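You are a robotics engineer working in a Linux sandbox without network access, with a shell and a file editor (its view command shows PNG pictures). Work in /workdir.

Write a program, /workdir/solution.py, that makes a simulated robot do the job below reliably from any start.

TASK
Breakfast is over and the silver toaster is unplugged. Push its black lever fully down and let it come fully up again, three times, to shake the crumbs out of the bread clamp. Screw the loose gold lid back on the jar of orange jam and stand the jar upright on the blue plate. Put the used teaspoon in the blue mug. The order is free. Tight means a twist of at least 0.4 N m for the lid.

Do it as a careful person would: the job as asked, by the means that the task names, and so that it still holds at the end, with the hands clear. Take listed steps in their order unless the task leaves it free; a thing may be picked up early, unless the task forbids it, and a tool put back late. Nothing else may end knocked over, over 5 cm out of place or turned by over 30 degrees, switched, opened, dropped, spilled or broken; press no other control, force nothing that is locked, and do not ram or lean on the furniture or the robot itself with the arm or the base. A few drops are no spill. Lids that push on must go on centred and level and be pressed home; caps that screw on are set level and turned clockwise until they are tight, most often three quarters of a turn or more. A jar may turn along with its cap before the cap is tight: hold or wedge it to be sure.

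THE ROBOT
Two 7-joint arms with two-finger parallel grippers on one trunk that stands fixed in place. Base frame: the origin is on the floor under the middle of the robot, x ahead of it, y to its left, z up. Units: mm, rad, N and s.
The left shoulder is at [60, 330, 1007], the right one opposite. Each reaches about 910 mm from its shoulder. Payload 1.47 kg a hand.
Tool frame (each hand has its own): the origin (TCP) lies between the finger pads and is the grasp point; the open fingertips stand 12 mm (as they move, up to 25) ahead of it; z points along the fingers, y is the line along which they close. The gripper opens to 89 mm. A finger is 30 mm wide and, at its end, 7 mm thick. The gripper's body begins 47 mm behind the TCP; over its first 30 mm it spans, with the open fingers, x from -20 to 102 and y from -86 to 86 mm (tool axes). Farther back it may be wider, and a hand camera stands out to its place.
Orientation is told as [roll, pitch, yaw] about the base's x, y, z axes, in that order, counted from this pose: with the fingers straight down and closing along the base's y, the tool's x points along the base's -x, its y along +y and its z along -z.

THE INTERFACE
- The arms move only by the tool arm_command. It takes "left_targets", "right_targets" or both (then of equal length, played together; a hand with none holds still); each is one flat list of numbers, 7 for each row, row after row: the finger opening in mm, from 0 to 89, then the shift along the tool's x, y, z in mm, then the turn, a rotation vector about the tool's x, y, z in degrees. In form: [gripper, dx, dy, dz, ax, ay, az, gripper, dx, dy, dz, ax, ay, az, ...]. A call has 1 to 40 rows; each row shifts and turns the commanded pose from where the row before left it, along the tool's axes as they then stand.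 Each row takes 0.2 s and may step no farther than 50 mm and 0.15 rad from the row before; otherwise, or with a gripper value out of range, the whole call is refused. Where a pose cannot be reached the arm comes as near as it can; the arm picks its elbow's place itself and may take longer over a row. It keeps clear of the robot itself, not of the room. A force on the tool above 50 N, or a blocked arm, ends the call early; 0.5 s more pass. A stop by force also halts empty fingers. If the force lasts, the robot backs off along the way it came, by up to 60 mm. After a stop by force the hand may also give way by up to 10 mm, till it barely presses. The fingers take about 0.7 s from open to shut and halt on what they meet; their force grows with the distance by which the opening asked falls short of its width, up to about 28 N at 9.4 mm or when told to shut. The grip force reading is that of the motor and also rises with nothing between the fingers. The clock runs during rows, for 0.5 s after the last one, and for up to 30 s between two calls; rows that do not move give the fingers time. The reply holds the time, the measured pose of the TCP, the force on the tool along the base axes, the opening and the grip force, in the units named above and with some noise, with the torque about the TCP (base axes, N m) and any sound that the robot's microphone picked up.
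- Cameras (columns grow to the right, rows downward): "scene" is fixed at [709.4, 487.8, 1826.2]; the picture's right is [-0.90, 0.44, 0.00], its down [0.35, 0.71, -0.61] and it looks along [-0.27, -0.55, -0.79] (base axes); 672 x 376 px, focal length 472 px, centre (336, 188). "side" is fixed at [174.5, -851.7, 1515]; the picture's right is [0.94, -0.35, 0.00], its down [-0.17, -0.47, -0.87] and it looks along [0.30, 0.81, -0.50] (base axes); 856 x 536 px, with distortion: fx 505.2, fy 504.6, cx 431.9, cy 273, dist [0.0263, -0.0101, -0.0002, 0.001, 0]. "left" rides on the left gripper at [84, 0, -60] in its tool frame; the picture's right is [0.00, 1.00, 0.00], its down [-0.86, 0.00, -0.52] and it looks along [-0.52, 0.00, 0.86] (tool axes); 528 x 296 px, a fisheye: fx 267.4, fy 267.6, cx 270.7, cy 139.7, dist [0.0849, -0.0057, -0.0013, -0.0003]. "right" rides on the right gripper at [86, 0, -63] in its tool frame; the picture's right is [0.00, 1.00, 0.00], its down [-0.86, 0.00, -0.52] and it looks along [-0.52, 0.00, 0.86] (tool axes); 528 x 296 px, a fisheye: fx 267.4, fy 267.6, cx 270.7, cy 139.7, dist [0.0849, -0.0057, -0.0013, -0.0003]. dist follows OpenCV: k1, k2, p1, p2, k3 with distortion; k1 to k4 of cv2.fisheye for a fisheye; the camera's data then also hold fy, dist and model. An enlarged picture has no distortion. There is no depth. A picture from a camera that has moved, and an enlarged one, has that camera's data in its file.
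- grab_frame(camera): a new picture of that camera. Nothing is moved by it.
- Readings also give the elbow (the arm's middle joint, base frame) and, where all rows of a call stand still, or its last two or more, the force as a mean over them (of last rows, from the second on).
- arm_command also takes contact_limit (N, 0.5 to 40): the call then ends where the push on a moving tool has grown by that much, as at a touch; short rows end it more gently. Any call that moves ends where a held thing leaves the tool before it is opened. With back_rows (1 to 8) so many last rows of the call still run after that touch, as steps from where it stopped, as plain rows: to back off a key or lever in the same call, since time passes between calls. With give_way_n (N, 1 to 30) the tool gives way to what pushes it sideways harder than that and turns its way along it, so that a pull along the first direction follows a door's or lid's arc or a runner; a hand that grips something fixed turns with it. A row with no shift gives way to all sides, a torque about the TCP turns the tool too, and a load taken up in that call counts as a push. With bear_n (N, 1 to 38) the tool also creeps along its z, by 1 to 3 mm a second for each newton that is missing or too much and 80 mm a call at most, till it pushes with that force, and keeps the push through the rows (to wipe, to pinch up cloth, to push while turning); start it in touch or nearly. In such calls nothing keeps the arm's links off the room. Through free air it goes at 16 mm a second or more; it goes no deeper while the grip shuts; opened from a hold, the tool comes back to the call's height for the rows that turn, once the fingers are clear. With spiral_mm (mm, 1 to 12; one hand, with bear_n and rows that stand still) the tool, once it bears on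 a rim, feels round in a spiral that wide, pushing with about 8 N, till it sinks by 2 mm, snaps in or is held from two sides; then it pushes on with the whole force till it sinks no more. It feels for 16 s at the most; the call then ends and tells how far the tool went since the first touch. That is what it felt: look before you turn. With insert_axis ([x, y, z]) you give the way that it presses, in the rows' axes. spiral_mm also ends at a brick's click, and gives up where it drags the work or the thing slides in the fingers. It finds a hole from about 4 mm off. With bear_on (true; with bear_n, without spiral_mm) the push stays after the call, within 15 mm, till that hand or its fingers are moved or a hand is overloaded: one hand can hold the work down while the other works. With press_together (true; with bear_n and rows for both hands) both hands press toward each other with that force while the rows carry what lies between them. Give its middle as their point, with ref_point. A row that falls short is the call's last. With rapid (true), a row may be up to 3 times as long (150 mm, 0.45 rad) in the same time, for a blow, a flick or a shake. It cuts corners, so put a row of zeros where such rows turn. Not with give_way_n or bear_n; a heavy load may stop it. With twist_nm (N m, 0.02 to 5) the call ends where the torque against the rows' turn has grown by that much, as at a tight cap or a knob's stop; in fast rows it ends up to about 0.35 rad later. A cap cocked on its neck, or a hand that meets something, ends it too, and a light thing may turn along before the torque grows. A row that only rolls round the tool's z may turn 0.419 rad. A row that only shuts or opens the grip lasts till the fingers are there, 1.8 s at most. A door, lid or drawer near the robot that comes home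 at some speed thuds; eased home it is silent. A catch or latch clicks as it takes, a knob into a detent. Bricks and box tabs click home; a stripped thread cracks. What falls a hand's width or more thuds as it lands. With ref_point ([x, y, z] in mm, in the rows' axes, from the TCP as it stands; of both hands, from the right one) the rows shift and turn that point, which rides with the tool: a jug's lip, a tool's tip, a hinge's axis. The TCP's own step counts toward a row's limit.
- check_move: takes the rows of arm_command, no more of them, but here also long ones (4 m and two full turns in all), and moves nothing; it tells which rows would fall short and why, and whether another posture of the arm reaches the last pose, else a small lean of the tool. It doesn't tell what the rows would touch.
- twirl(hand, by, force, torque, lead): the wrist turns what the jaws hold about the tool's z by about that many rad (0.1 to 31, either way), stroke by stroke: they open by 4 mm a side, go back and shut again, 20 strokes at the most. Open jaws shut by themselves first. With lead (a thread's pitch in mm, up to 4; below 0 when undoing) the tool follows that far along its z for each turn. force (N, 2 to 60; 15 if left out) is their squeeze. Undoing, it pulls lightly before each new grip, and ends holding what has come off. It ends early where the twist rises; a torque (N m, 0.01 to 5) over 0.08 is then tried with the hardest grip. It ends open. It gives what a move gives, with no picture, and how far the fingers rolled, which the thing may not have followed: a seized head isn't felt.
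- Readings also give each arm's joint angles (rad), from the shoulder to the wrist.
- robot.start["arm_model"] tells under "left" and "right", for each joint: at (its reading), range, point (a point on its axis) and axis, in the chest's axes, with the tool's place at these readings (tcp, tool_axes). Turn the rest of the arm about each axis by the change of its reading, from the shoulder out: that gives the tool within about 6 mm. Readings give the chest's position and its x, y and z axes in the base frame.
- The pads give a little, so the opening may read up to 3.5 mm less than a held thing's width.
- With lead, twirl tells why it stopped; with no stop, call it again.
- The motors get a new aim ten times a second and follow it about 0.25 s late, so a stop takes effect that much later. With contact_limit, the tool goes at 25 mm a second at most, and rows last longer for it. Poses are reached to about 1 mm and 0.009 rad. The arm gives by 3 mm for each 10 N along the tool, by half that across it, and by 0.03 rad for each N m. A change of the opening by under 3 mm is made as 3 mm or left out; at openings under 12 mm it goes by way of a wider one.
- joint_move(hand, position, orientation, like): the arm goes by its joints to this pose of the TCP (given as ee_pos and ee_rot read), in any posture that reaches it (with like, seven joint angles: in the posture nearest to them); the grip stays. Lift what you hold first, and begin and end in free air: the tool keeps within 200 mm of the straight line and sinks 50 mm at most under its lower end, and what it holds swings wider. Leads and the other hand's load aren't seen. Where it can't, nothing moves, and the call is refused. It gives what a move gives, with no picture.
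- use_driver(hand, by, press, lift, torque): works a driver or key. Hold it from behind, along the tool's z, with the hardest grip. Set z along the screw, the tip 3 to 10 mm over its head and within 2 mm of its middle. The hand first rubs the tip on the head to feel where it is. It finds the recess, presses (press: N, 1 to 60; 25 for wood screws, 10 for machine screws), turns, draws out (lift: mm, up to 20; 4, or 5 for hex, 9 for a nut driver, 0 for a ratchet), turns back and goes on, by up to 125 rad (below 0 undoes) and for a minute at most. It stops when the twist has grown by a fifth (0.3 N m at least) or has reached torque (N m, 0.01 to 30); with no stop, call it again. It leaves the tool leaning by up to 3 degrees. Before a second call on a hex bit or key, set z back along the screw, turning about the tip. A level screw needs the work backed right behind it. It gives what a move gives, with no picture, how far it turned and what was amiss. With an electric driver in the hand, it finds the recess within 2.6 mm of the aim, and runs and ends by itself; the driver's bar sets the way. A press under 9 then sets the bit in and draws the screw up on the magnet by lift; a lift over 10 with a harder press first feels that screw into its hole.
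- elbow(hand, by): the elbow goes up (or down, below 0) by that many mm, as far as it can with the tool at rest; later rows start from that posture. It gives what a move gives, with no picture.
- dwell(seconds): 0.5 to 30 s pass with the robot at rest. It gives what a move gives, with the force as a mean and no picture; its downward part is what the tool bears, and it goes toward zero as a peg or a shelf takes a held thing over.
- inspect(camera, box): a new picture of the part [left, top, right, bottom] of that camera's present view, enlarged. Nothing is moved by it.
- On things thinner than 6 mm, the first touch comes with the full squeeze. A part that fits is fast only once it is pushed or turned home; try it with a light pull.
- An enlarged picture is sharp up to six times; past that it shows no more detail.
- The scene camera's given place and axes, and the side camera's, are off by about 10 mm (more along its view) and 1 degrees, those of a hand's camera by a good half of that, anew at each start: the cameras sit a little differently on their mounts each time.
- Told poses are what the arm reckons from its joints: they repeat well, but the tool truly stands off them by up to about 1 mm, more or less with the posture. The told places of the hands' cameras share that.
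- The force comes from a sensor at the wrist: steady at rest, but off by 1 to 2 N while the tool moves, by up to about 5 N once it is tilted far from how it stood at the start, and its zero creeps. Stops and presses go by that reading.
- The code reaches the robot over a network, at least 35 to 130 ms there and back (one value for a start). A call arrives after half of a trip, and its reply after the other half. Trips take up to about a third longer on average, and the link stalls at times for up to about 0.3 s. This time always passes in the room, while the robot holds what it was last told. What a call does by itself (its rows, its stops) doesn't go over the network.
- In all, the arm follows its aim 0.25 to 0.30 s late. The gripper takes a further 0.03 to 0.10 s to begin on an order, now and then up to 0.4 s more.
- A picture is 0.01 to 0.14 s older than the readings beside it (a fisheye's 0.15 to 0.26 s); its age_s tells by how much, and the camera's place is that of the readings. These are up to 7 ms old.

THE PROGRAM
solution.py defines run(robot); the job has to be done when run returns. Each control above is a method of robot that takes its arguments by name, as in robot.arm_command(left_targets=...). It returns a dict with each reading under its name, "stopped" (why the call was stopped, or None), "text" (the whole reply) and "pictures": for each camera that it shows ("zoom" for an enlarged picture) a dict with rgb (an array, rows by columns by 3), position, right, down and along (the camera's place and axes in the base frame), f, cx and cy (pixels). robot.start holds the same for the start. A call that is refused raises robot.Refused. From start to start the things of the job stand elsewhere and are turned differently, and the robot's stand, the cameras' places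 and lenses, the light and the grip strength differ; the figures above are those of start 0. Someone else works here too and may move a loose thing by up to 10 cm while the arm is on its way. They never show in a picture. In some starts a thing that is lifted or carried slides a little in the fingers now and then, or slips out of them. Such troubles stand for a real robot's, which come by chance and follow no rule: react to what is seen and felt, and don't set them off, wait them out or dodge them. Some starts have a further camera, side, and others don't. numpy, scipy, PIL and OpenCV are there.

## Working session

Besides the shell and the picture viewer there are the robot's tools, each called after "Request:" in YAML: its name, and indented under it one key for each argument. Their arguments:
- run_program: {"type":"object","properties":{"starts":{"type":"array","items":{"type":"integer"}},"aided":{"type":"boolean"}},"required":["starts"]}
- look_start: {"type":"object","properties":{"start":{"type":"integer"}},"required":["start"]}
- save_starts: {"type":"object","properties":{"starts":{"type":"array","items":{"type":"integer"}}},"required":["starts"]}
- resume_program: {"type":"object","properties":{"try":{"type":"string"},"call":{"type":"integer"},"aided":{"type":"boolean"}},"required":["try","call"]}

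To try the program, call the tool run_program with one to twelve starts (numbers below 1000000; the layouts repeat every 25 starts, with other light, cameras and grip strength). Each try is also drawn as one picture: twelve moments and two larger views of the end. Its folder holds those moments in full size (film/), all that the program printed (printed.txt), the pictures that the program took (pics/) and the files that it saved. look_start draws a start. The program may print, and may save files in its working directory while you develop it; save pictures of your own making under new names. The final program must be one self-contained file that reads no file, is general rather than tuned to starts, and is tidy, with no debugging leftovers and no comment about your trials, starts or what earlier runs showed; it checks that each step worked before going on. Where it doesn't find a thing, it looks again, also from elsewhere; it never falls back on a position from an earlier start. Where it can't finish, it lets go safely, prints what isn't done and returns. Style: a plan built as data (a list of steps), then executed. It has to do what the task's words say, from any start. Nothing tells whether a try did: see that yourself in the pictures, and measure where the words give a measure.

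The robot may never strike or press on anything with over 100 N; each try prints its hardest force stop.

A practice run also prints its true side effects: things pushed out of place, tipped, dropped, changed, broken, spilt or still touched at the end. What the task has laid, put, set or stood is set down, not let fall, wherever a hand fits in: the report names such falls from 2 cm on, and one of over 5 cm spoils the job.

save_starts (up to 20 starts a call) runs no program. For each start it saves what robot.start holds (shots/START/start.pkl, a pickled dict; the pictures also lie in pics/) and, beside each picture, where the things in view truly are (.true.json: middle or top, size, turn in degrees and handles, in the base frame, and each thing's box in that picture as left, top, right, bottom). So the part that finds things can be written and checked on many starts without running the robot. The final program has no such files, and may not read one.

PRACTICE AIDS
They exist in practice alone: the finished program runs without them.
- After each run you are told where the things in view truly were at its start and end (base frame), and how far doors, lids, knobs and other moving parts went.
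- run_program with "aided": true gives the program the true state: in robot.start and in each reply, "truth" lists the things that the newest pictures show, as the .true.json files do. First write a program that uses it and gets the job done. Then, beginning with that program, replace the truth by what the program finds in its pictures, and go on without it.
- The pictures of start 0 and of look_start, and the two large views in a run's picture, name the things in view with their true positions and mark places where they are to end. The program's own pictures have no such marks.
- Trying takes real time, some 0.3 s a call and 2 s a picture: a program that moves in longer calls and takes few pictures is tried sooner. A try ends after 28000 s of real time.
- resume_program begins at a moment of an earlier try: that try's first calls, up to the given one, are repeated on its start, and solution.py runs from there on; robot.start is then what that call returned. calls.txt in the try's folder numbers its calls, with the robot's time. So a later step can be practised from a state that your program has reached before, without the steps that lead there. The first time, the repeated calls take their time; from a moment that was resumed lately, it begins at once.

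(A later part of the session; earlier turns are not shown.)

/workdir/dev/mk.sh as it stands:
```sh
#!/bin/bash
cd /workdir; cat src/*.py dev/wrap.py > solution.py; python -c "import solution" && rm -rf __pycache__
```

```bash
cd /workdir; cat src/h_main.py; cat src/f_plan.py
```

```text
# ---------------------------------------------------------------- the plan

@dataclass(frozen=True)
class Step:
    """What is to be done, how, how to tell that it holds, and what must hold before."""
    what: str
    do: Callable
    holds: Callable
    needs: tuple = ()

    def is_due(self, job):
        return not self.holds(job) and all(need(job) for need in self.needs)


PLAN = [
    Step("stand the jar where both hands reach it", Job.make_room_for_jar, Job.jar_has_room),
    Step("screw the lid on the jar", Job.screw_on_lid, Job.lid_is_tight, (Job.jar_has_room,)),
    Step("stand the jar on the blue plate", Job.serve_jar, Job.jar_is_served, (Job.lid_is_tight,)),
    Step("push the toaster's lever down three times", Job.work_lever, Job.lever_is_worked),
    Step("lay the teaspoon where a hand can take it", Job.make_room_for_spoon, Job.spoon_has_room),
    Step("put the teaspoon in the blue mug", Job.put_spoon_in_mug, Job.spoon_is_in_mug, (Job.spoon_has_room,)),
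]
TRIES = 5


def run(robot):
    """Look, take the first step of the plan that doesn't hold yet, and look again, till none is left."""
    job, tries = Job(robot), collections.Counter()
    while job.setbacks < TRIES * len(PLAN):
        try:
            job.survey()
            step = next((step for step in PLAN if tries[step] < TRIES and step.is_due(job)), None)
            if step is None:
                break
            tries[step] += 1
            step.do(job)
        except (Failed, robot.Refused) as setback:
            print(f"Setback: {setback}")
            job.setbacks += 1
        job.withdraw()
    undone = [step.what for step in PLAN if not step.holds(job)]
    print("Not done: " + "; ".join(undone) if undone else "The job is done.")

# ---------------------------------------------------------------- the counter as it is known

@dataclass
class Kitchen:
    """The counter's height, where it is bare, and where each thing stands (the lever: its top)."""
    level: float = None
    bare: cKDTree = None
    places: dict = field(default_factory=dict)
    handle_bearing: float = 0.0
    bowl_bearing: float = 0.0

    def __getitem__(self, name):
        if name not in self.places:
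            raise Failed(f"the {name} was not found")
        return self.places[name]

    def with_thing(self, name, place):
        return replace(self, places={**self.places, name: place})

    def stands_on(self, upper, lower, tolerance):
        places = [self.places.get(name) for name in (upper, lower)]
        return all(place is not None for place in places) and places[0][2] > places[1][2] and gap(*places) < tolerance

    @property
    def lid_on_jar(self):
        return self.stands_on("lid", "jar", 30)

    def is_bare(self, spot, radius):
        probes = np.concatenate([spot + share * radius * CIRCLE[::4] for share in (0.2, 0.6, 1.0)])
        return self.bare.query(probes[:, :2])[0].max() < 20

    def bare_spots(self, radius):
        grid = itertools.product(range(380, 660, 20), range(-240, 260, 20))
        return [spot for spot in (at(xy, self.level) for xy in grid) if self.is_bare(spot, radius)]

    def blocks(self, name):
        """Upright rounded blocks (x, y, half length, half width, corner radius, top) that cover a thing."""
        x, y, z = foot = self[name]
        if name == "lever":
            return [(x + 150, y, 100, 55, 38, z + 30), (x + 4, y, 8, 38, 8, z + 4)]
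        if name == "spoon":
            return [(*(foot + along * heading(self.bowl_bearing))[:2], 0, 0, 15, z + 14) for along in range(-55, 56, 22)]
        blocks = [(x, y, 0, 0, ROUND[name].radius + 1, z + ROUND[name].height)]
        if name == "mug":
            blocks += [(*(foot + reach * heading(self.handle_bearing))[:2], 0, 0, 12, z + 90) for reach in (48, 66)]
            if "spoon" not in self.places:
                blocks.append((x, y, 0, 0, 55, z + 130))
        return blocks

    def room(self, balls, meets=()):
        """The least distance between balls (x, y, z, radius) and the things, other than those to be met."""
        if (balls[:, 2] - balls[:, 3]).min() < self.level - 4:
            return -np.inf
        room = np.inf
        for block in np.array([block for name in self.places if name not in meets for block in self.blocks(name)]):
            aside = np.linalg.norm(np.maximum(np.abs(balls[:, :2] - block[:2]) - block[2:4], 0), axis=1) - block[4]
            distances = np.hypot(np.maximum(aside, 0), np.maximum(balls[:, 2] - block[5], 0))
            room = min(room, (distances - balls[:, 3]).min())
        return room


def find_things(views, level, bare):
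    """The kitchen as these views show it."""
    kitchen = Kitchen(level, cKDTree(bare))

    def note(name, place):
        if place is not None:
            kitchen.places[name] = place

    note("plate", find_round(views, ROUND["plate"], level))
    note("mug", find_round(views, ROUND["mug"], level))
    note("lever", find_lever(views, level))
    spoon, kitchen.bowl_bearing = find_spoon(views, level) or (None, 0.0)
    note("spoon", spoon)
    if "mug" in kitchen.places:
        kitchen.handle_bearing = find_handle(views, kitchen["mug"])
    for name, heights in (("jar", (0.0,)), ("lid", (0.0, LID_CLOSED))):
        place = find_round(views, ROUND[name], *(level + height for height in heights))
        if place is not None and "plate" in kitchen.places and gap(place, kitchen["plate"]) < 70:
            place = find_round(views, ROUND[name], place[2] + PLATE_FLOOR)
        note(name, place)
    lid = kitchen.places.get("lid")
    if lid is not None and lid[2] >= level + LID_CLOSED and gap(lid, kitchen.places.get("jar", lid)) < 30:
        note("jar", lid - LID_CLOSED * UP)
    return kitchen


def find_near(view, kitchen, name):
    """Where a view from close by shows a thing that was found before; None if it doesn't."""
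    old = kitchen[name]
    if name == "lever":
        return find_lever([view], kitchen.level, old, (25, 25))
    if name == "spoon":
        place, fit = climb(lambda place: SPOON_HANDLE.fits([view], place, old[2])[0],
                           [*old[:2], kitchen.bowl_bearing], (3, 1.5, 0.5))
        return at(place, old[2]) if fit > 0.48 else None
    xy, fit = climb(lambda xy: round_fit([view], CLOSE_UP[name], at(xy, old[2])), old[:2], (6, 3, 1.5, 0.7, 0.3))
    return at(xy, old[2]) if fit > 0.35 else None


# ---------------------------------------------------------------- choosing ways for the hands

SAFE_HEIGHT = 275.0
JAR_GRIP, LID_GRIP, HOLDER_GRIP = 80.0, 22.5, 58.0
LID_SEAT, LID_CLOSED, PLATE_FLOOR, MUG_FLOOR = 94.5, 92.0, 6.0, 7.0
STROKE, LID_PITCH = 80.0, 4.0
SPOON_OPENING = 34.0


@functools.cache
def hand_balls(opening):
    """Balls that cover the gripper and its camera, in tool axes."""
    half, links = opening / 2, 62 + 24 * opening / OPEN
    boxes = (((-15, 15), (half, half + 9), (-15, fingertip(opening))),
             ((-18, 18), (half, half + 28), (-47, -15)),
             ((-26, 26), (0, links), (-95, -47)),
             ((45, 102), (0, 22), (-95, -47)),
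             ((-55, 45), (0, 40), (-105, -82)),
             ((-45, 45), (0, 45), (-200, -105)))
    points = np.array([point for box in boxes for point in itertools.product(
        *(np.linspace(low, high, int((high - low) / 30) + 2) for low, high in box))])
    return np.c_[np.r_[points, points * [1, -1, 1]], np.zeros(2 * len(points))]


def laden(opening, grasp, points, radius=0.0):
    """Balls that cover the hand and the points that it takes hold of at this pose."""
    return np.r_[hand_balls(opening), np.c_[(np.array(points) - grasp[0]) @ grasp[1], np.full(len(points), radius)]]


@dataclass
class Leg:
    """Part of a route: the poses to pass, what rides on the tool, and the things that it may touch."""
    poses: list
    balls: np.ndarray
    meets: tuple = ()


@dataclass
class Route:
    """Legs for one arm. It swings to `entry`, in the posture `joints`, and goes straight from there on."""
    arm: Arm
    cost: float
    legs: list
    entry: tuple = None
    joints: np.ndarray = None


def hand_room(kitchen, route):
    room, last = np.inf, route.entry
    for leg in route.legs:
        centres = np.concatenate([pos + leg.balls[:, :3] @ rot.T for pos, rot in way_through([last, *leg.poses], 35, 0.35)])
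        radii = np.resize(leg.balls[:, 3], len(centres))
        room, last = min(room, kitchen.room(np.c_[centres, radii], leg.meets)), leg.poses[-1]
    return room


def choose(kitchen, routes):
    """The cheapest route that keeps clear of things and that its arm can follow; None if there is none."""
    rated = []
    for route in routes:
        chain, poses = route.arm.chain, [pose for leg in route.legs for pose in leg.poses]
        stretch = max(chain.stretch(pose) for pose in poses)
        if stretch > 718:
            continue
        route.entry = chain.drawn_in(poses[0], max(poses[0][0][2], kitchen.level + SAFE_HEIGHT))
        room = hand_room(kitchen, route)
        if room > 6:
            rated.append((route.cost + 2 * max(0, 30 - room) + max(0, stretch - 685), route, poses))
    for _, route, poses in sorted(rated, key=lambda rating: rating[0])[:60]:
        chain = route.arm.chain
        for route.joints in chain.postures(route.entry):
            passed = chain.trace(route.joints, [route.entry, *poses])
            if passed and kitchen.room(np.concatenate([chain.link_balls(joints) for joints in passed])) > 5:
                return route
    return None


def way_to(arm, grasp):
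    """The stages on the way to a grasp; the thing is looked at from each."""
    hover = backed(grasp, 110)
    return [arm.chain.drawn_in(hover, hover[0][2]), backed(grasp, 55), grasp]


def outward(arm, point):
    return bearing(point - arm.chain.shoulder)


def feeling_routes(kitchen, arms):
    """Shut fingertips straight down to a bare spot."""
    spots = sorted(kitchen.bare_spots(45), key=lambda spot: gap(spot, (500, 0)))
    for arm, spot in itertools.product(arms, spots[:40]):
        touch = spot + UP * fingertip(SHUT), pointing(outward(arm, spot))
        yield Route(arm, gap(spot, (500, 0)) / 10, [Leg([backed(touch, 30), touch], hand_balls(SHUT))])


def jar_routes(kitchen, arms, target):
    """Legs: to the jar's shoulder, with it low across to the target, and away."""
    jar, meets = kitchen["jar"], ("jar", "lid", "plate") if target[2] > kitchen.level else ("jar",)
    body = np.concatenate([jar + 36 * CIRCLE[::4] + z * UP for z in (0, 50, 100)])
    for arm, down, swing, lift in itertools.product(arms, (90, 70, 55, 40), range(-120, 121, 30), (40, 125)):
        if down < 90 and abs(swing) > 60:
            continue
        grasp, release = ((foot + JAR_GRIP * UP, pointing(outward(arm, foot) + swing, down)) for foot in (jar, target))
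        height = kitchen.level + JAR_GRIP + lift
        across = [(at(pos, height), rot) for pos, rot in (grasp, release)]
        yield Route(arm, (90 - down) / 3 + abs(swing) / 10 + lift, [
            Leg(way_to(arm, grasp), hand_balls(OPEN), meets),
            Leg([*across, release], laden(72, grasp, body), meets),
            Leg([backed(release, 55)], hand_balls(OPEN), meets)])


def holder_routes(kitchen, arm):
    """The hand comes in nearly level and takes the jar by its belly."""
    jar = kitchen["jar"]
    for swing in range(-5, 66, 10):
        azimuth = outward(arm, jar) - arm.chain.side * swing
        grasp = jar + HOLDER_GRIP * UP - 6 * heading(azimuth), pointing(azimuth, 5)
        way_in = [shifted(backed(grasp, back), up * UP) for back, up in ((100, 45), (25, 25), (0, 0))]
        yield Route(arm, abs(swing - 28), [Leg(way_in, hand_balls(OPEN), ("jar", "lid"))])


def lid_routes(kitchen, arm, holding):
    """Legs: to the lid, with it to beside the jar's mouth, and through a stroke on the jar.

    The strokes keep fingers and camera away from the other hand, which points along the bearing `holding`.
    """
    lid, jar, first = kitchen["lid"], kitchen["jar"], holding + STROKE / 2 + 5
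    seat = jar + (LID_SEAT + LID_GRIP) * UP
    beside = seat + 32 * UP + 60 * heading(first), pointing(first)
    strokes = [(seat + 20 * UP, pointing(first)), (seat, pointing(first)), (seat, pointing(first - STROKE))]
    swings, meets = ((0,), ("lid", "jar")) if kitchen.lid_on_jar else (range(-175, 176, 25), ("lid",))
    for swing in swings:
        grasp = lid + LID_GRIP * UP, pointing(first + swing)
        risen = arm.chain.drawn_in(grasp, beside[0][2])
        yield Route(arm, abs(swing) / 10, [
            Leg(way_to(arm, grasp), hand_balls(OPEN), meets),
            Leg([risen, beside], laden(61, grasp, lid + 31 * CIRCLE[::4]), meets),
            Leg(strokes, hand_balls(72), ("lid", "jar"))])


def screwing_routes(kitchen, arms):
    """Routes for one hand to hold the jar where it stands and for the other to screw; None if there are none."""
    for holder, screwer in (arms, arms[::-1]):
        if gap(kitchen["jar"], screwer.chain.shoulder) > 620:
            continue
        for candidate in sorted(holder_routes(kitchen, holder), key=lambda route: route.cost):
            if hold := choose(kitchen, [candidate]):
                holding = bearing(hold.legs[0].poses[-1][1][:, 2])
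                if screw := choose(kitchen, lid_routes(kitchen, screwer, holding)):
                    return hold, screw
    return None


def route_to_work_spot(kitchen, arms):
    """A route that takes the jar to a near spot where both hands can work on it."""
    def badness(spot):
        reach = sorted(gap(spot, arm.chain.shoulder) for arm in arms)
        return gap(spot, kitchen["jar"]) + 3 * max(0, reach[1] - 580)

    for spot in sorted(kitchen.bare_spots(50), key=badness):
        if kitchen.room(np.array([[*spot + 5 * UP, 0]]), ("jar",)) < 95:
            continue
        if screwing_routes(kitchen.with_thing("jar", spot), arms):
            if route := choose(kitchen, jar_routes(kitchen, arms, spot)):
                return route
    return None


def lever_routes(kitchen, arms):
    """Legs: from where the camera sees the lever to just over it, and down its whole travel."""
    knob = kitchen["lever"]
    for arm, roll, azimuth, down in itertools.product(arms, (90, -90), (0, 15, -15), (45, 55, 38)):
        rot = pointing(azimuth, down, roll)
        touch = knob + (1 + 7 * np.sin(np.radians(down)) - 5) * heading(0) + 7 * np.cos(np.radians(down)) * UP
        touch = backed((touch, rot), fingertip(SHUT))
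        over = shifted(touch, 18 * UP)
        yield Route(arm, abs(azimuth) + abs(down - 45) + gap(knob, arm.chain.shoulder) / 20, [
            Leg([backed(over, 150), backed(over, 40)], hand_balls(SHUT)),
            Leg([over, touch, shifted(touch, -LEVER_TRAVEL * UP)], hand_balls(SHUT), ("lever",))])


def spoon_grasp(kitchen, where, rot):
    """The fingertips just over the counter, round the spoon at `where` from its middle; and the hand with the spoon."""
    spoon, along = kitchen["spoon"], heading(kitchen.bowl_bearing)
    grasp = backed((spoon + where * along + (2 + 15 * abs(rot[2, 0])) * UP, rot), fingertip(22))
    return grasp, laden(8, grasp, [spoon + distance * along + 8 * UP for distance in (-65, 35, 60)], 8)


def spoon_routes(kitchen, arms):
    """Legs: to the spoon's handle; up, round and bowl down to beside the mug; in and away."""
    spoon, mug = kitchen["spoon"], kitchen["mug"]
    behind_fingers = hand_balls(22)[hand_balls(22)[:, 2] < -40]
    for arm, tilt, skew, swing in itertools.product(arms, (15, 8, 0), (0, 10, -10), (45, -45, 65, -65)):
        handle = outward(arm, spoon) + wrap(kitchen.bowl_bearing + 180 + skew - outward(arm, spoon))
        grasp, with_spoon = spoon_grasp(kitchen, -20, pointing(handle, 90 + tilt))
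        bowl_end = grasp[1].T @ (spoon + 70 * heading(kitchen.bowl_bearing) + 8 * UP - grasp[0])

        azimuth = outward(arm, mug) + swing
        hanging = pointing(azimuth, 23 + tilt)
        over, inside = ((mug + ahead * heading(azimuth) + z * UP - hanging @ bowl_end, hanging)
                        for ahead, z in ((4, ROUND["mug"].height + 22), (-18, MUG_FLOOR)))
        beside = shifted(over, -125 * heading(azimuth))

        height = kitchen.level + 170
        middle = arm.chain.drawn_in(((spoon + mug) / 2, pointing(0)), height + 60)[0]
        round_about = [(at(middle, height), pointing(angle, 90 + tilt)) for angle in np.linspace(handle, azimuth, 4)]
        yield Route(arm, 2 * (15 - tilt) + 2 * abs(skew) + abs(swing) / 5 + abs(handle - azimuth) / 30, [
            Leg(way_to(arm, grasp), hand_balls(SPOON_OPENING), ("spoon",)),
            Leg([shifted(grasp, 20 * UP), arm.chain.drawn_in(grasp, height), *round_about, beside], with_spoon, ("spoon",)),
            Leg([over, inside, backed(inside, 70)], behind_fingers, ("spoon",))])


def spoon_shifting_routes(kitchen, arms, target):
    """Legs: to any part of the spoon's handle, and with it across to the target."""
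    shift = target - kitchen["spoon"]
    for arm, where, facing, skew, down, lift in itertools.product(
            arms, (-20, 8, -32), (0, 180), (0, 20, -20, 35, -35), (90, 105, 75, 60), (25, 125)):
        grasp, with_spoon = spoon_grasp(kitchen, where, pointing(kitchen.bowl_bearing + facing + skew, down))
        yield Route(arm, abs(where + 10) / 2 + abs(skew) + abs(down - 90) / 2 + lift / 3, [
            Leg(way_to(arm, grasp), hand_balls(SPOON_OPENING), ("spoon",)),
            Leg([shifted(grasp, way) for way in (lift * UP, lift * UP + shift, shift)], with_spoon, ("spoon",))])


def route_to_lay_spoon(kitchen, arms):
    """A route that takes the spoon to an open spot, from which a hand can bring it to the mug."""
    def badness(spot):
        return gap(spot, kitchen["spoon"]) + 3 * max(0, 150 - kitchen.room(np.array([[*spot + 5 * UP, 0]]), ("spoon",)))

    for spot in sorted(kitchen.bare_spots(70), key=badness)[:45:3]:
        afterwards = kitchen.with_thing("spoon", spot)
        if choose(afterwards, spoon_routes(afterwards, arms)):
            if route := choose(kitchen, spoon_shifting_routes(kitchen, arms, spot)):
                return route
    return None
```

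```bash
cd /workdir; cat src/c_view.py src/d_round.py src/e_outline.py; cat dev/wrap.py; cat dev/lg.sh dev/ctx.sh dev/lid.sh
```

```text
# ---------------------------------------------------------------- pictures

def ramp(values, low, high):
    return np.clip((values - low) / (high - low), 0, 1)


class View:
    """An enlarged picture from a hand camera, with the camera's place."""

    def __init__(self, picture, arm):
        self.hand = arm.name
        self.rgb = np.ascontiguousarray(picture["rgb"])
        self.focal, self.centre = picture["f"], np.array([picture["cx"], picture["cy"]])
        axes = np.c_[picture["right"], picture["down"], picture["along"]]
        self.told = np.array(picture["position"]), Rotation.from_matrix(axes).as_matrix()
        self.mount(np.zeros(6))
        self.clear = self.beside_fingers(arm.pose, arm.width)
        self.colours = self.sort_colours()

    def beside_fingers(self, pose, opening):
        """1 where the picture shows the room, 0 where the hand's own fingers may hide it."""
        clear = np.ones(self.rgb.shape[:2], np.uint8)
        inner, tip = opening / 2 - 3, fingertip(opening) + 2
        for side in (-1, 1):
            corners = np.array([[x, side * (inner + y), z] for x in (-17, 17)
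                                for y, z in ((0, tip), (15, tip), (0, -45), (45, -45))])
            cv2.fillConvexPoly(clear, cv2.convexHull(self.project(pose[0] + corners @ pose[1].T).astype(np.int32)), 0)
        return clear

    def sort_colours(self):
        """How surely each pixel is gold, orange, blue or not the counter's brown (0 to 1); how cool and how light it is."""
        red, green, blue = np.log(cv2.GaussianBlur(self.rgb.astype(np.float32), (0, 0), 0.8) + 8).transpose(2, 0, 1)
        cool = np.minimum(green - red, 0.1)
        return {"gold": ramp(green - blue, 0.33, 0.6) * ramp(red - green, 0.45, 0.3),
                "orange": ramp(red - blue, 0.6, 0.95) * ramp(red - green, 0.28, 0.4) * ramp(green - blue, 0.2, 0.35),
                "blue": ramp(blue - red, 0.15, 0.5), "pale": ramp(cool - np.median(cool), 0.05, 0.14),
                "cool": cool, "light": green}

    def mount(self, error):
        """Correct the told place by the camera's shift (mm) and turn (degrees) on its mount."""
        self.origin = self.told[0] + self.told[1] @ error[:3]
        self.axes = self.told[1] @ turn(np.radians(error[3:]))

    def project(self, points):
        local = (np.asarray(points, float) - self.origin) @ self.axes
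        return self.centre + self.focal * local[..., :2] / np.maximum(local[..., 2:], 1.0)

    def sample(self, image, points):
        """An image's values where a grid of points shows; 0 outside it."""
        return cv2.remap(image, self.project(points).astype(np.float32), None, cv2.INTER_LINEAR)

    def rays(self, pixels):
        local = (np.asarray(pixels, float) - self.centre) / self.focal
        return local @ self.axes[:, :2].T + self.axes[:, 2]

    def on_level(self, pixels, z):
        """Where the rays of these pixels meet a level plane."""
        rays = self.rays(pixels)
        return self.origin + rays * (z - self.origin[2]) / np.minimum(rays[..., 2:], -1e-3)


def shared_features(views):
    """Spots seen in two views: (one view, the other, their pixels in each)."""
    sift, matcher = cv2.SIFT_create(1500, contrastThreshold=0.02), cv2.BFMatcher()
    found = [(view, *sift.detectAndCompute(cv2.cvtColor(view.rgb, cv2.COLOR_RGB2GRAY), view.clear))
             for view in views]
    for (a, spots_a, looks_a), (b, spots_b, looks_b) in itertools.combinations(found, 2):
        if min(len(spots_a), len(spots_b)) < 2:
            continue
        pairs = [(spots_a[best.queryIdx].pt, spots_b[best.trainIdx].pt)
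                 for best, second in matcher.knnMatch(looks_a, looks_b, 2) if best.distance < 0.75 * second.distance]
        if pairs:
            yield a, b, *np.array(pairs).transpose(1, 0, 2) - 0.25


def calibrate(views, level=None):
    """Make all views agree on the counter's grain.

    Returns both cameras' mount errors, the counter's height (unless given) and points where it is bare.
    """
    shared = list(shared_features(views))
    if not shared:
        raise Failed("the pictures share nothing")

    def on_counter(guess):
        for view in views:
            view.mount(guess[:6] if view.hand == "left" else guess[6:12])
        z = level or guess[12]
        return np.concatenate([np.stack([a.on_level(in_a, z), b.on_level(in_b, z)], 1)[..., :2]
                               for a, b, in_a, in_b in shared])

    def mismatch(guess):
        return np.diff(on_counter(guess), axis=1)[:, 0]

    def agreeing(guess, reach):
        return np.linalg.norm(mismatch(guess), axis=1) < reach

    lowest = min(view.origin[2] for view in views)
    guess = prior = max((np.r_[np.zeros(12), z] for z in np.arange(lowest - 600, lowest - 100, 10)),
                        key=lambda flat: agreeing(flat, 12).sum())
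    slack = np.r_[np.tile([6.0, 6.0, 6.0, 0.6, 0.6, 0.6], 2), 50.0]
    for reach in (25, 6, 2.5):
        kept = agreeing(guess, reach)
        if kept.sum() < 100:
            raise Failed("the pictures share too little of the counter")
        guess = optimize.least_squares(lambda g: np.r_[mismatch(g)[kept].ravel(), (g - prior) / slack], guess,
                                       loss="soft_l1", f_scale=reach / 4).x
    return {"left": guess[:6], "right": guess[6:12]}, level or guess[12], on_counter(guess)[kept, 0]


def top_grid(view, z, step):
    """A level grid of points over what the view shows from steeply above."""
    reach = 1.6 * (view.origin[2] - z)
    offsets = np.arange(-reach, reach, step)
    return at(view.origin, z) + np.stack(np.meshgrid(offsets, offsets, [0.0], indexing="ij"), -1)[:, :, 0]

# ---------------------------------------------------------------- finding round things

@dataclass(frozen=True)
class Round:
    """A round thing: its colour, and its coloured part as rings of (radius, height)."""
    colour: str
    rings: tuple
    height: float
    mouth: float = 0.0

    @property
    def radius(self):
        return max(radius for radius, _ in self.rings)


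ROUND = {
    "lid": Round("gold", ((30.5, 1), (30.5, 13)), 14),
    "jar": Round("orange", ((35, 6), (36.5, 10), (36.5, 54), (33, 64)), 103),
    "mug": Round("blue", ((36, 2), (39, 15), (39, 94)), 95, mouth=37),
    "plate": Round("blue", ((65, 0), (99, 19)), 20),
}
CLOSE_UP = {**ROUND, "mug": replace(ROUND["mug"], colour="pale", mouth=0.0)}
CIRCLE = np.array([heading(angle) for angle in range(0, 360, 9)])


def climb(score, start, steps):
    """The nearest peak of a score, sought with ever smaller steps."""
    best = np.array(start, float)
    top = score(best)
    for step in steps:
        for _ in range(12):
            tries = [best + sign * shift for shift in np.eye(len(best)) * step for sign in (1, -1)]
            scores = [score(trial) for trial in tries]
            if max(scores) <= top:
                break
            best, top = tries[int(np.argmax(scores))], max(scores)
    return best, top


def outline(view, foot, rings, spare=0.0):
    points = np.concatenate([foot + (radius + spare) * CIRCLE + z * UP for radius, z in rings])
    return cv2.convexHull(view.project(points).astype(np.float32))[:, 0]


def outline_fit(view, shape, foot):
    """How well the colour fills the thing's outline and ends there, and how much of it is in view."""
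    outer, inner = outline(view, foot, shape.rings, 7.0), outline(view, foot, shape.rings)
    mouth = outline(view, foot, [(shape.mouth, shape.height)]) if shape.mouth else []
    left, top = np.maximum(outer.min(0), 0).astype(int)
    right, bottom = np.minimum(outer.max(0) + 1, view.clear.shape[::-1]).astype(int)
    if right <= left or bottom <= top or np.abs(outer).max() > 3000:
        return 0.0, 0.0
    zones = np.zeros((bottom - top, right - left), np.uint8)
    for zone, corners in ((1, outer), (2, inner), (1, mouth)):
        if len(corners):
            cv2.fillConvexPoly(zones, np.round(16 * (corners - [left, top])).astype(np.int32), zone, shift=4)
    zones *= view.clear[top:bottom, left:right]
    counts = np.bincount(zones.ravel(), minlength=3)
    sums = np.bincount(zones.ravel(), view.colours[shape.colour][top:bottom, left:right].ravel(), 3)
    _, spill, fill = sums / np.maximum(counts, 1)
    return fill - spill, min(1.0, counts[1:].sum() / cv2.contourArea(outer)) ** 2


def round_fit(views, shape, foot):
    fits, weights = np.array([outline_fit(view, shape, foot) for view in views]).T
    return fits @ weights / (weights.sum() + 0.05)


def round_guesses(views, shape, level):
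    """Places under big enough patches of the thing's colour."""
    guesses = []
    for view in views:
        patches = ((view.colours[shape.colour] > 0.5) * view.clear).astype(np.uint8)
        _, _, stats, centres = cv2.connectedComponentsWithStats(cv2.morphologyEx(patches, cv2.MORPH_OPEN, np.ones((3, 3))))
        for area, centre in zip(stats[1:, cv2.CC_STAT_AREA], centres[1:]):
            spot = view.on_level(centre, level + shape.rings[-1][1] / 2)
            size = np.sqrt(area) * np.linalg.norm(spot - view.origin) / view.focal
            if size > 0.7 * shape.radius and all(gap(spot, other) > 0.6 * shape.radius for other in guesses):
                guesses.append(spot[:2])
    return guesses


def find_round(views, shape, *levels):
    """The foot of a round thing that stands at one of these levels; None if the views don't show it."""
    around = np.array(list(itertools.product((-1, -0.5, 0, 0.5, 1), repeat=2))) * shape.radius * 0.8
    best, best_fit = None, 0.4
    for level in levels:
        def score(xy):
            return round_fit(views, shape, at(xy, level))

        peaks = [climb(score, max(guess + around, key=score), (12, 5)) for guess in round_guesses(views, shape, level)]
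        if peaks:
            xy, fit = climb(score, max(peaks, key=lambda peak: peak[1])[0], (3, 1.5, 0.7, 0.3))
            if fit > best_fit:
                best, best_fit = at(xy, level), fit
    return best


def find_handle(views, foot):
    """The bearing of the mug's handle: the blue that stands out from its body."""
    angles = np.arange(0, 360, 6)
    loops = np.array([[foot + reach * heading(angle) + z * UP
                       for reach, z in ((52, 82), (66, 75), (72, 58), (66, 38), (52, 26))] for angle in angles])
    votes = np.zeros(len(angles))
    for view in views:
        body = np.clip(outline(view, foot, ROUND["mug"].rings, 3.0), -3000, 3000).astype(np.int32)
        votes += view.sample(cv2.fillConvexPoly(view.colours["blue"].copy(), body, 0), loops).sum(1)
    return angles[np.argmax(votes)]


def rim_fit(view, foot):
    """The share of the mug's rim that shows against the counter, seen from just above it."""
    rings = foot + ROUND["mug"].height * UP + np.array([35.0, 46.0])[:, None, None] * CIRCLE
    inside, outside = view.sample(view.colours["pale"], rings)
    return np.mean(inside - outside)

# ---------------------------------------------------------------- finding the teaspoon and the lever

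class Outline:
    """A thing with two like flanks, known by pairs of points just inside and just outside its outline.

    The pairs are (x, y, z inside, x, y, z outside) along one flank, in two parts that must both show.
    `contrast` is by how much the cue differs inside; `facing` is the side from which it can be seen.
    """

    def __init__(self, parts, cue, contrast, facing):
        flank = np.concatenate(parts).reshape(-1, 2, 3).swapaxes(0, 1)
        self.probes = np.stack([flank, flank * [1, -1, 1]], 1).reshape(-1, 3)
        self.split, self.cue, self.contrast, self.facing = len(parts[0]), cue, contrast, np.array(facing)

    def fits(self, views, places, level):
        """For each place (x, y, bearing): how clearly the views show the thing there, from 0 to 1."""
        places = np.atleast_2d(places)
        turns = turn(np.radians(places[:, 2:]) * UP)
        points = self.probes @ turns.transpose(0, 2, 1) + np.c_[places[:, :2], np.full(len(places), level)][:, None]
        total, weight = 0.0, 0.3
        for view in views:
            values = view.sample(view.colours[self.cue], points).reshape(len(places), 2, 2, -1)
            steps = np.tanh((values[:, 0] - values[:, 1]) / self.contrast)
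            steps = np.maximum((steps.mean(1) + steps.min(1)) / 2, -0.3)
            first, second = (np.maximum(part.mean(1), 0) for part in np.split(steps, [self.split], 1))
            sight = view.origin - points.mean(1)
            squarely = np.sum(sight * (turns @ self.facing), 1) > 0.6 * np.linalg.norm(sight, axis=1)
            seen = squarely * view.sample(view.clear, points).mean(1) ** 4
            total, weight = total + seen * np.sqrt(first * second), weight + seen
        return total / weight


def spoon_outlines():
    """The whole spoon, and its handle alone; x runs from the spoon's middle toward its bowl."""
    along, arc = np.linspace(-65, 18, 16), np.radians(np.linspace(0, 125, 8))
    half, height = np.interp(along, (-60, 18), (4.5, 2.5)), np.interp(along, (-70, -30, 18), (2, 5, 12))
    handle = np.c_[along, 0.4 * half, height, along, half + 2.5, height]
    bowl = [[48 + 19 * np.cos(a), 11.5 * np.sin(a), 10, 48 + 26.5 * np.cos(a), 18 * np.sin(a), 10] for a in arc]
    tip = [[-67, y, 2, -74, y, 2] for y in (1, 2.5)]
    return [Outline(parts, "cool", 0.1, (0, 0, 1)) for parts in ((handle, bowl + tip), (handle[4:], [*handle[:4], *tip]))]


def lever_outline():
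    """The raised knob over its slot; x runs from the knob's middle into the toaster."""
    slot = [[14, 1.5, z, 14, 6, z] for z in range(78, 125, 8)] + [[14, y, 75.5, 14, y, 69.5] for y in (0, 1, 2)]
    knob = [[x, 13, 161, x, 19.5, 161] for x in (-4, 0, 4)]
    knob += [[-8, y, 157, -11.5, y, 153] for y in (8, 12)] + [[9, y, 162, 13, y, 166] for y in (8, 12)]
    return Outline((slot, knob), "light", -0.5, (-1, 0, 0.2))


(SPOON, SPOON_HANDLE), LEVER = spoon_outlines(), lever_outline()
LEVER_TOP, LEVER_TRAVEL = 162.0, 76.0


def find_spoon(views, level):
    """The middle of the spoon on the counter and the bearing of its bowl; None if it isn't seen."""
    bowls = []
    for view in views:
        grid = top_grid(view, level + 10, 3.0)
        cool = view.colours["cool"] - np.median(view.colours["cool"])
        cool = view.sample(np.minimum(cool, 0.15) * view.clear, grid)
        blob = ndimage.gaussian_filter(cool, 3) - ndimage.gaussian_filter(cool, 8)
        peaks = (blob == ndimage.maximum_filter(blob, 7)) & (blob > 0.025)
        bowls += list(grid[peaks][np.argsort(-blob[peaks])[:40], :2])
    angles = np.arange(0, 360, 4.0)
    back = -48 * np.array([heading(angle)[:2] for angle in angles])
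    guesses = []
    for bowl in bowls:
        places = np.c_[bowl + back, angles]
        fits = SPOON.fits(views, places, level)
        guesses.append((fits.max(), places[fits.argmax()]))
    guesses.sort(key=lambda guess: -guess[0])
    peaks = [climb(lambda place: SPOON.fits(views, place, level)[0], place, (6, 3, 1.5, 0.5))
             for _, place in guesses[:6]]
    place, fit = max(peaks, key=lambda peak: peak[1], default=(None, 0))
    return (at(place, level), place[2]) if fit > 0.5 else None


def find_lever(views, level, near=(750, 0), reach=(250, 450)):
    """The top of the toaster's raised knob, sought about a place; None if it isn't seen."""
    def score(xy):
        return LEVER.fits(views, [*xy, 0], level)[0]

    across = np.arange(-reach[1], reach[1], 3.0) + near[1]
    rows = np.array([np.c_[np.full(len(across), x), across, np.zeros(len(across))]
                     for x in np.arange(-reach[0], reach[0], 4.0) + near[0]])
    fits = np.concatenate([LEVER.fits(views, row, level) for row in rows])
    xy, fit = climb(score, rows.reshape(-1, 3)[fits.argmax(), :2], (2, 1, 0.4))
    return at(xy, level + LEVER_TOP) if fit > 0.4 else None


# ======================= dev wrapper
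import sys, pickle, time, traceback
_run = run
TRUTH = {}
NAMES = dict(lid='lid', jar='apricot jam jar', mug='mug blue_top', plate='side plate_top', spoon='teaspoon', lever='toaster lever')
def _true(name):
    t = TRUTH.get(NAMES[name])
    if t is None: return None
    return np.array(t['handles'][0] if name == 'lever' else t.get('centre', t.get('top')), float)
def _err(name, p):
    t = _true(name)
    return None if p is None else (p.round(1).tolist() if t is None else f"{p.round(1).tolist()} err {(p - t)[:2].round(1).tolist()}")
class Proxy:
    def __init__(s, robot): s._r = robot; s.start = robot.start; s.Refused = robot.Refused; s.n = 0
    def __getattr__(s, name):
        f = getattr(s._r, name)
        def call(**kw):
            s.n += 1
            try: r = f(**kw)
            except s.Refused as e:
                print(f'#{s.n} {name} REFUSED {e}'); raise
            for t in r.get('truth', []): TRUTH[t['name'] + ('_top' if 'top' in t else '')] = t
            h = kw.get('hand') or kw.get('camera') or ('left' if 'left_targets' in kw else 'right')
            if h + '_ee_pos' in r:
                opts = {k: v for k, v in kw.items() if not k.endswith('_targets') and k not in ('hand', 'position', 'orientation', 'like')}
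                extra = [x for x in r['text'].split('\n') if x and not x.startswith(('left_', 'right_', 'chest', 't:', 'truth'))]
                print(f"#{s.n} {r['t']:.0f}s {name[:3]} {h[0]} {len(kw.get(h + '_targets', [])) // 7} {opts or ''} p{r[h + '_ee_pos']} F{r[h + '_force']} T{r[h + '_ft_torque']} w{r[h + '_width']}", 'STOP ' + r['stopped'] if r['stopped'] else '', ('| ' + ' '.join(extra)[:300]) if extra else '')
            else: print(f'#{s.n} {name} {h}')
            return r
        return call
SHOTS = []
TRIES = 4
def _patch():
    look = Job.look
    def look2(self, arm):
        v = look(self, arm); v.n = self.robot.n; self.last = v
        SHOTS.append(dict(n=v.n, hand=arm.name, pose=arm.pose, width=arm.width, mount=self.mounts[arm.name], truth=dict(TRUTH), kitchen=(self.kitchen.level, dict(self.kitchen.places), self.kitchen.bowl_bearing)))
        return v
    Job.look = look2
    sip = Job.see_in_place
    def sip2(self, arm, name):
        try: sip(self, arm, name)
        finally: print('== inplace', name, round(rim_fit(self.last, self.kitchen[name]) if name == 'mug' else round_fit([self.last], ROUND[name], self.kitchen[name]), 2))
    Job.see_in_place = sip2
    g = globals(); ft, fn = find_things, find_near
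    def ft2(*a):
        k = ft(*a); print('== SURVEY level', round(k.level, 1), 'bowl', round(k.bowl_bearing), 'handle', k.handle_bearing)
        for n, p in k.places.items(): print('==    ', n, _err(n, p))
        return k
    def fn2(views, k, name):
        p = fn(views, k, name); print('== near', name, _err(name, p)); return p
    g.update(find_things=ft2, find_near=fn2)
    for i, st in enumerate(PLAN):
        def do(job, st=st):
            print('== STEP', st.what); st.do(job); print('== STEP OK')
        PLAN[i] = replace(st, do=do)
class Tee:
    def __init__(s): s.f = open('log.txt', 'w', buffering=1); s.o = sys.stdout
    def write(s, x):
        s.f.write(x)
        if x.startswith(('Setback', 'Not done', 'The job')): s.o.write(x[:160] + '\n')
    def flush(s): pass
def run(robot):
    sys.stdout = Tee(); _patch()
    try: _run(Proxy(robot))
    except Exception: traceback.print_exc(file=sys.stdout); raise
    finally: pickle.dump(SHOTS, open('shots.pkl', 'wb'))
#!/bin/bash
# lg.sh RUN FROM TO [W]
R=$(ls -d /workdir/runs/$1* | tail -1)
sed -n "${2:-1},${3:-99999}p" $R/log.txt | grep -v -E "inspect| joi |arm [lr] 1  p.*w88" | sed -E 's/\| (right|left) joints allow[^]]*\]//; s/stopped in row ([0-9]+) \([a-z]+ hand\)/r\1/; s/the force on the tool changed by as much as was asked.*/touch/; s/; the commanded pose.*//; s/, /,/g' | cut -c1-${4:-220}
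#!/bin/bash
# ctx.sh RUN N [W]: N lines before each setback
R=$(ls -d /workdir/runs/$1* | tail -1)
grep -v -E "arm [lr] 1  p.*w88" $R/log.txt | grep -B ${2:-8} Setback | sed -E 's/\| (right|left) joints allow[^]]*\]//; s/stopped in row ([0-9]+) \([a-z]+ hand\)/r\1/; s/the force on the tool changed by as much as was asked.*/touch/; s/; the commanded pose.*//; s/, /,/g' | cut -c1-${3:-200}
#!/bin/bash
F='s/ T\[[^,]*,[^,]*,([^]]*)\]/ Tz\1/; s/\{.contact_limit.: ([0-9.]+)\}/cl\1/; s/\{.bear_n.*\} p/SPIRAL p/; s/the (right|left) tool went since the first touch//; s/\{.twist_nm.: 0.2\}/TW/; s/ [0-9]+s arm//'
/workdir/dev/lg.sh $1 1 99999 200 | sed -E "$F" | awk '/ cl9 /{n=1} /STEP OK|Setback/{if(n)print; n=0} n>0{print}' | cut -c1-100
```

```bash
cd /workdir; dev/mk.sh; wc solution.py; ls runs | tail -20
```

```text
 1435  7606 65278 solution.py
017_start23
017_start24
018_start42
018_start43
018_start46
019_start50
019_start52
019_start53
019_start54
019_start57
020_start50
020_start52
020_start53
020_start54
020_start57
021_start54
021_start57
021_start60
021_start61
021_start82
```

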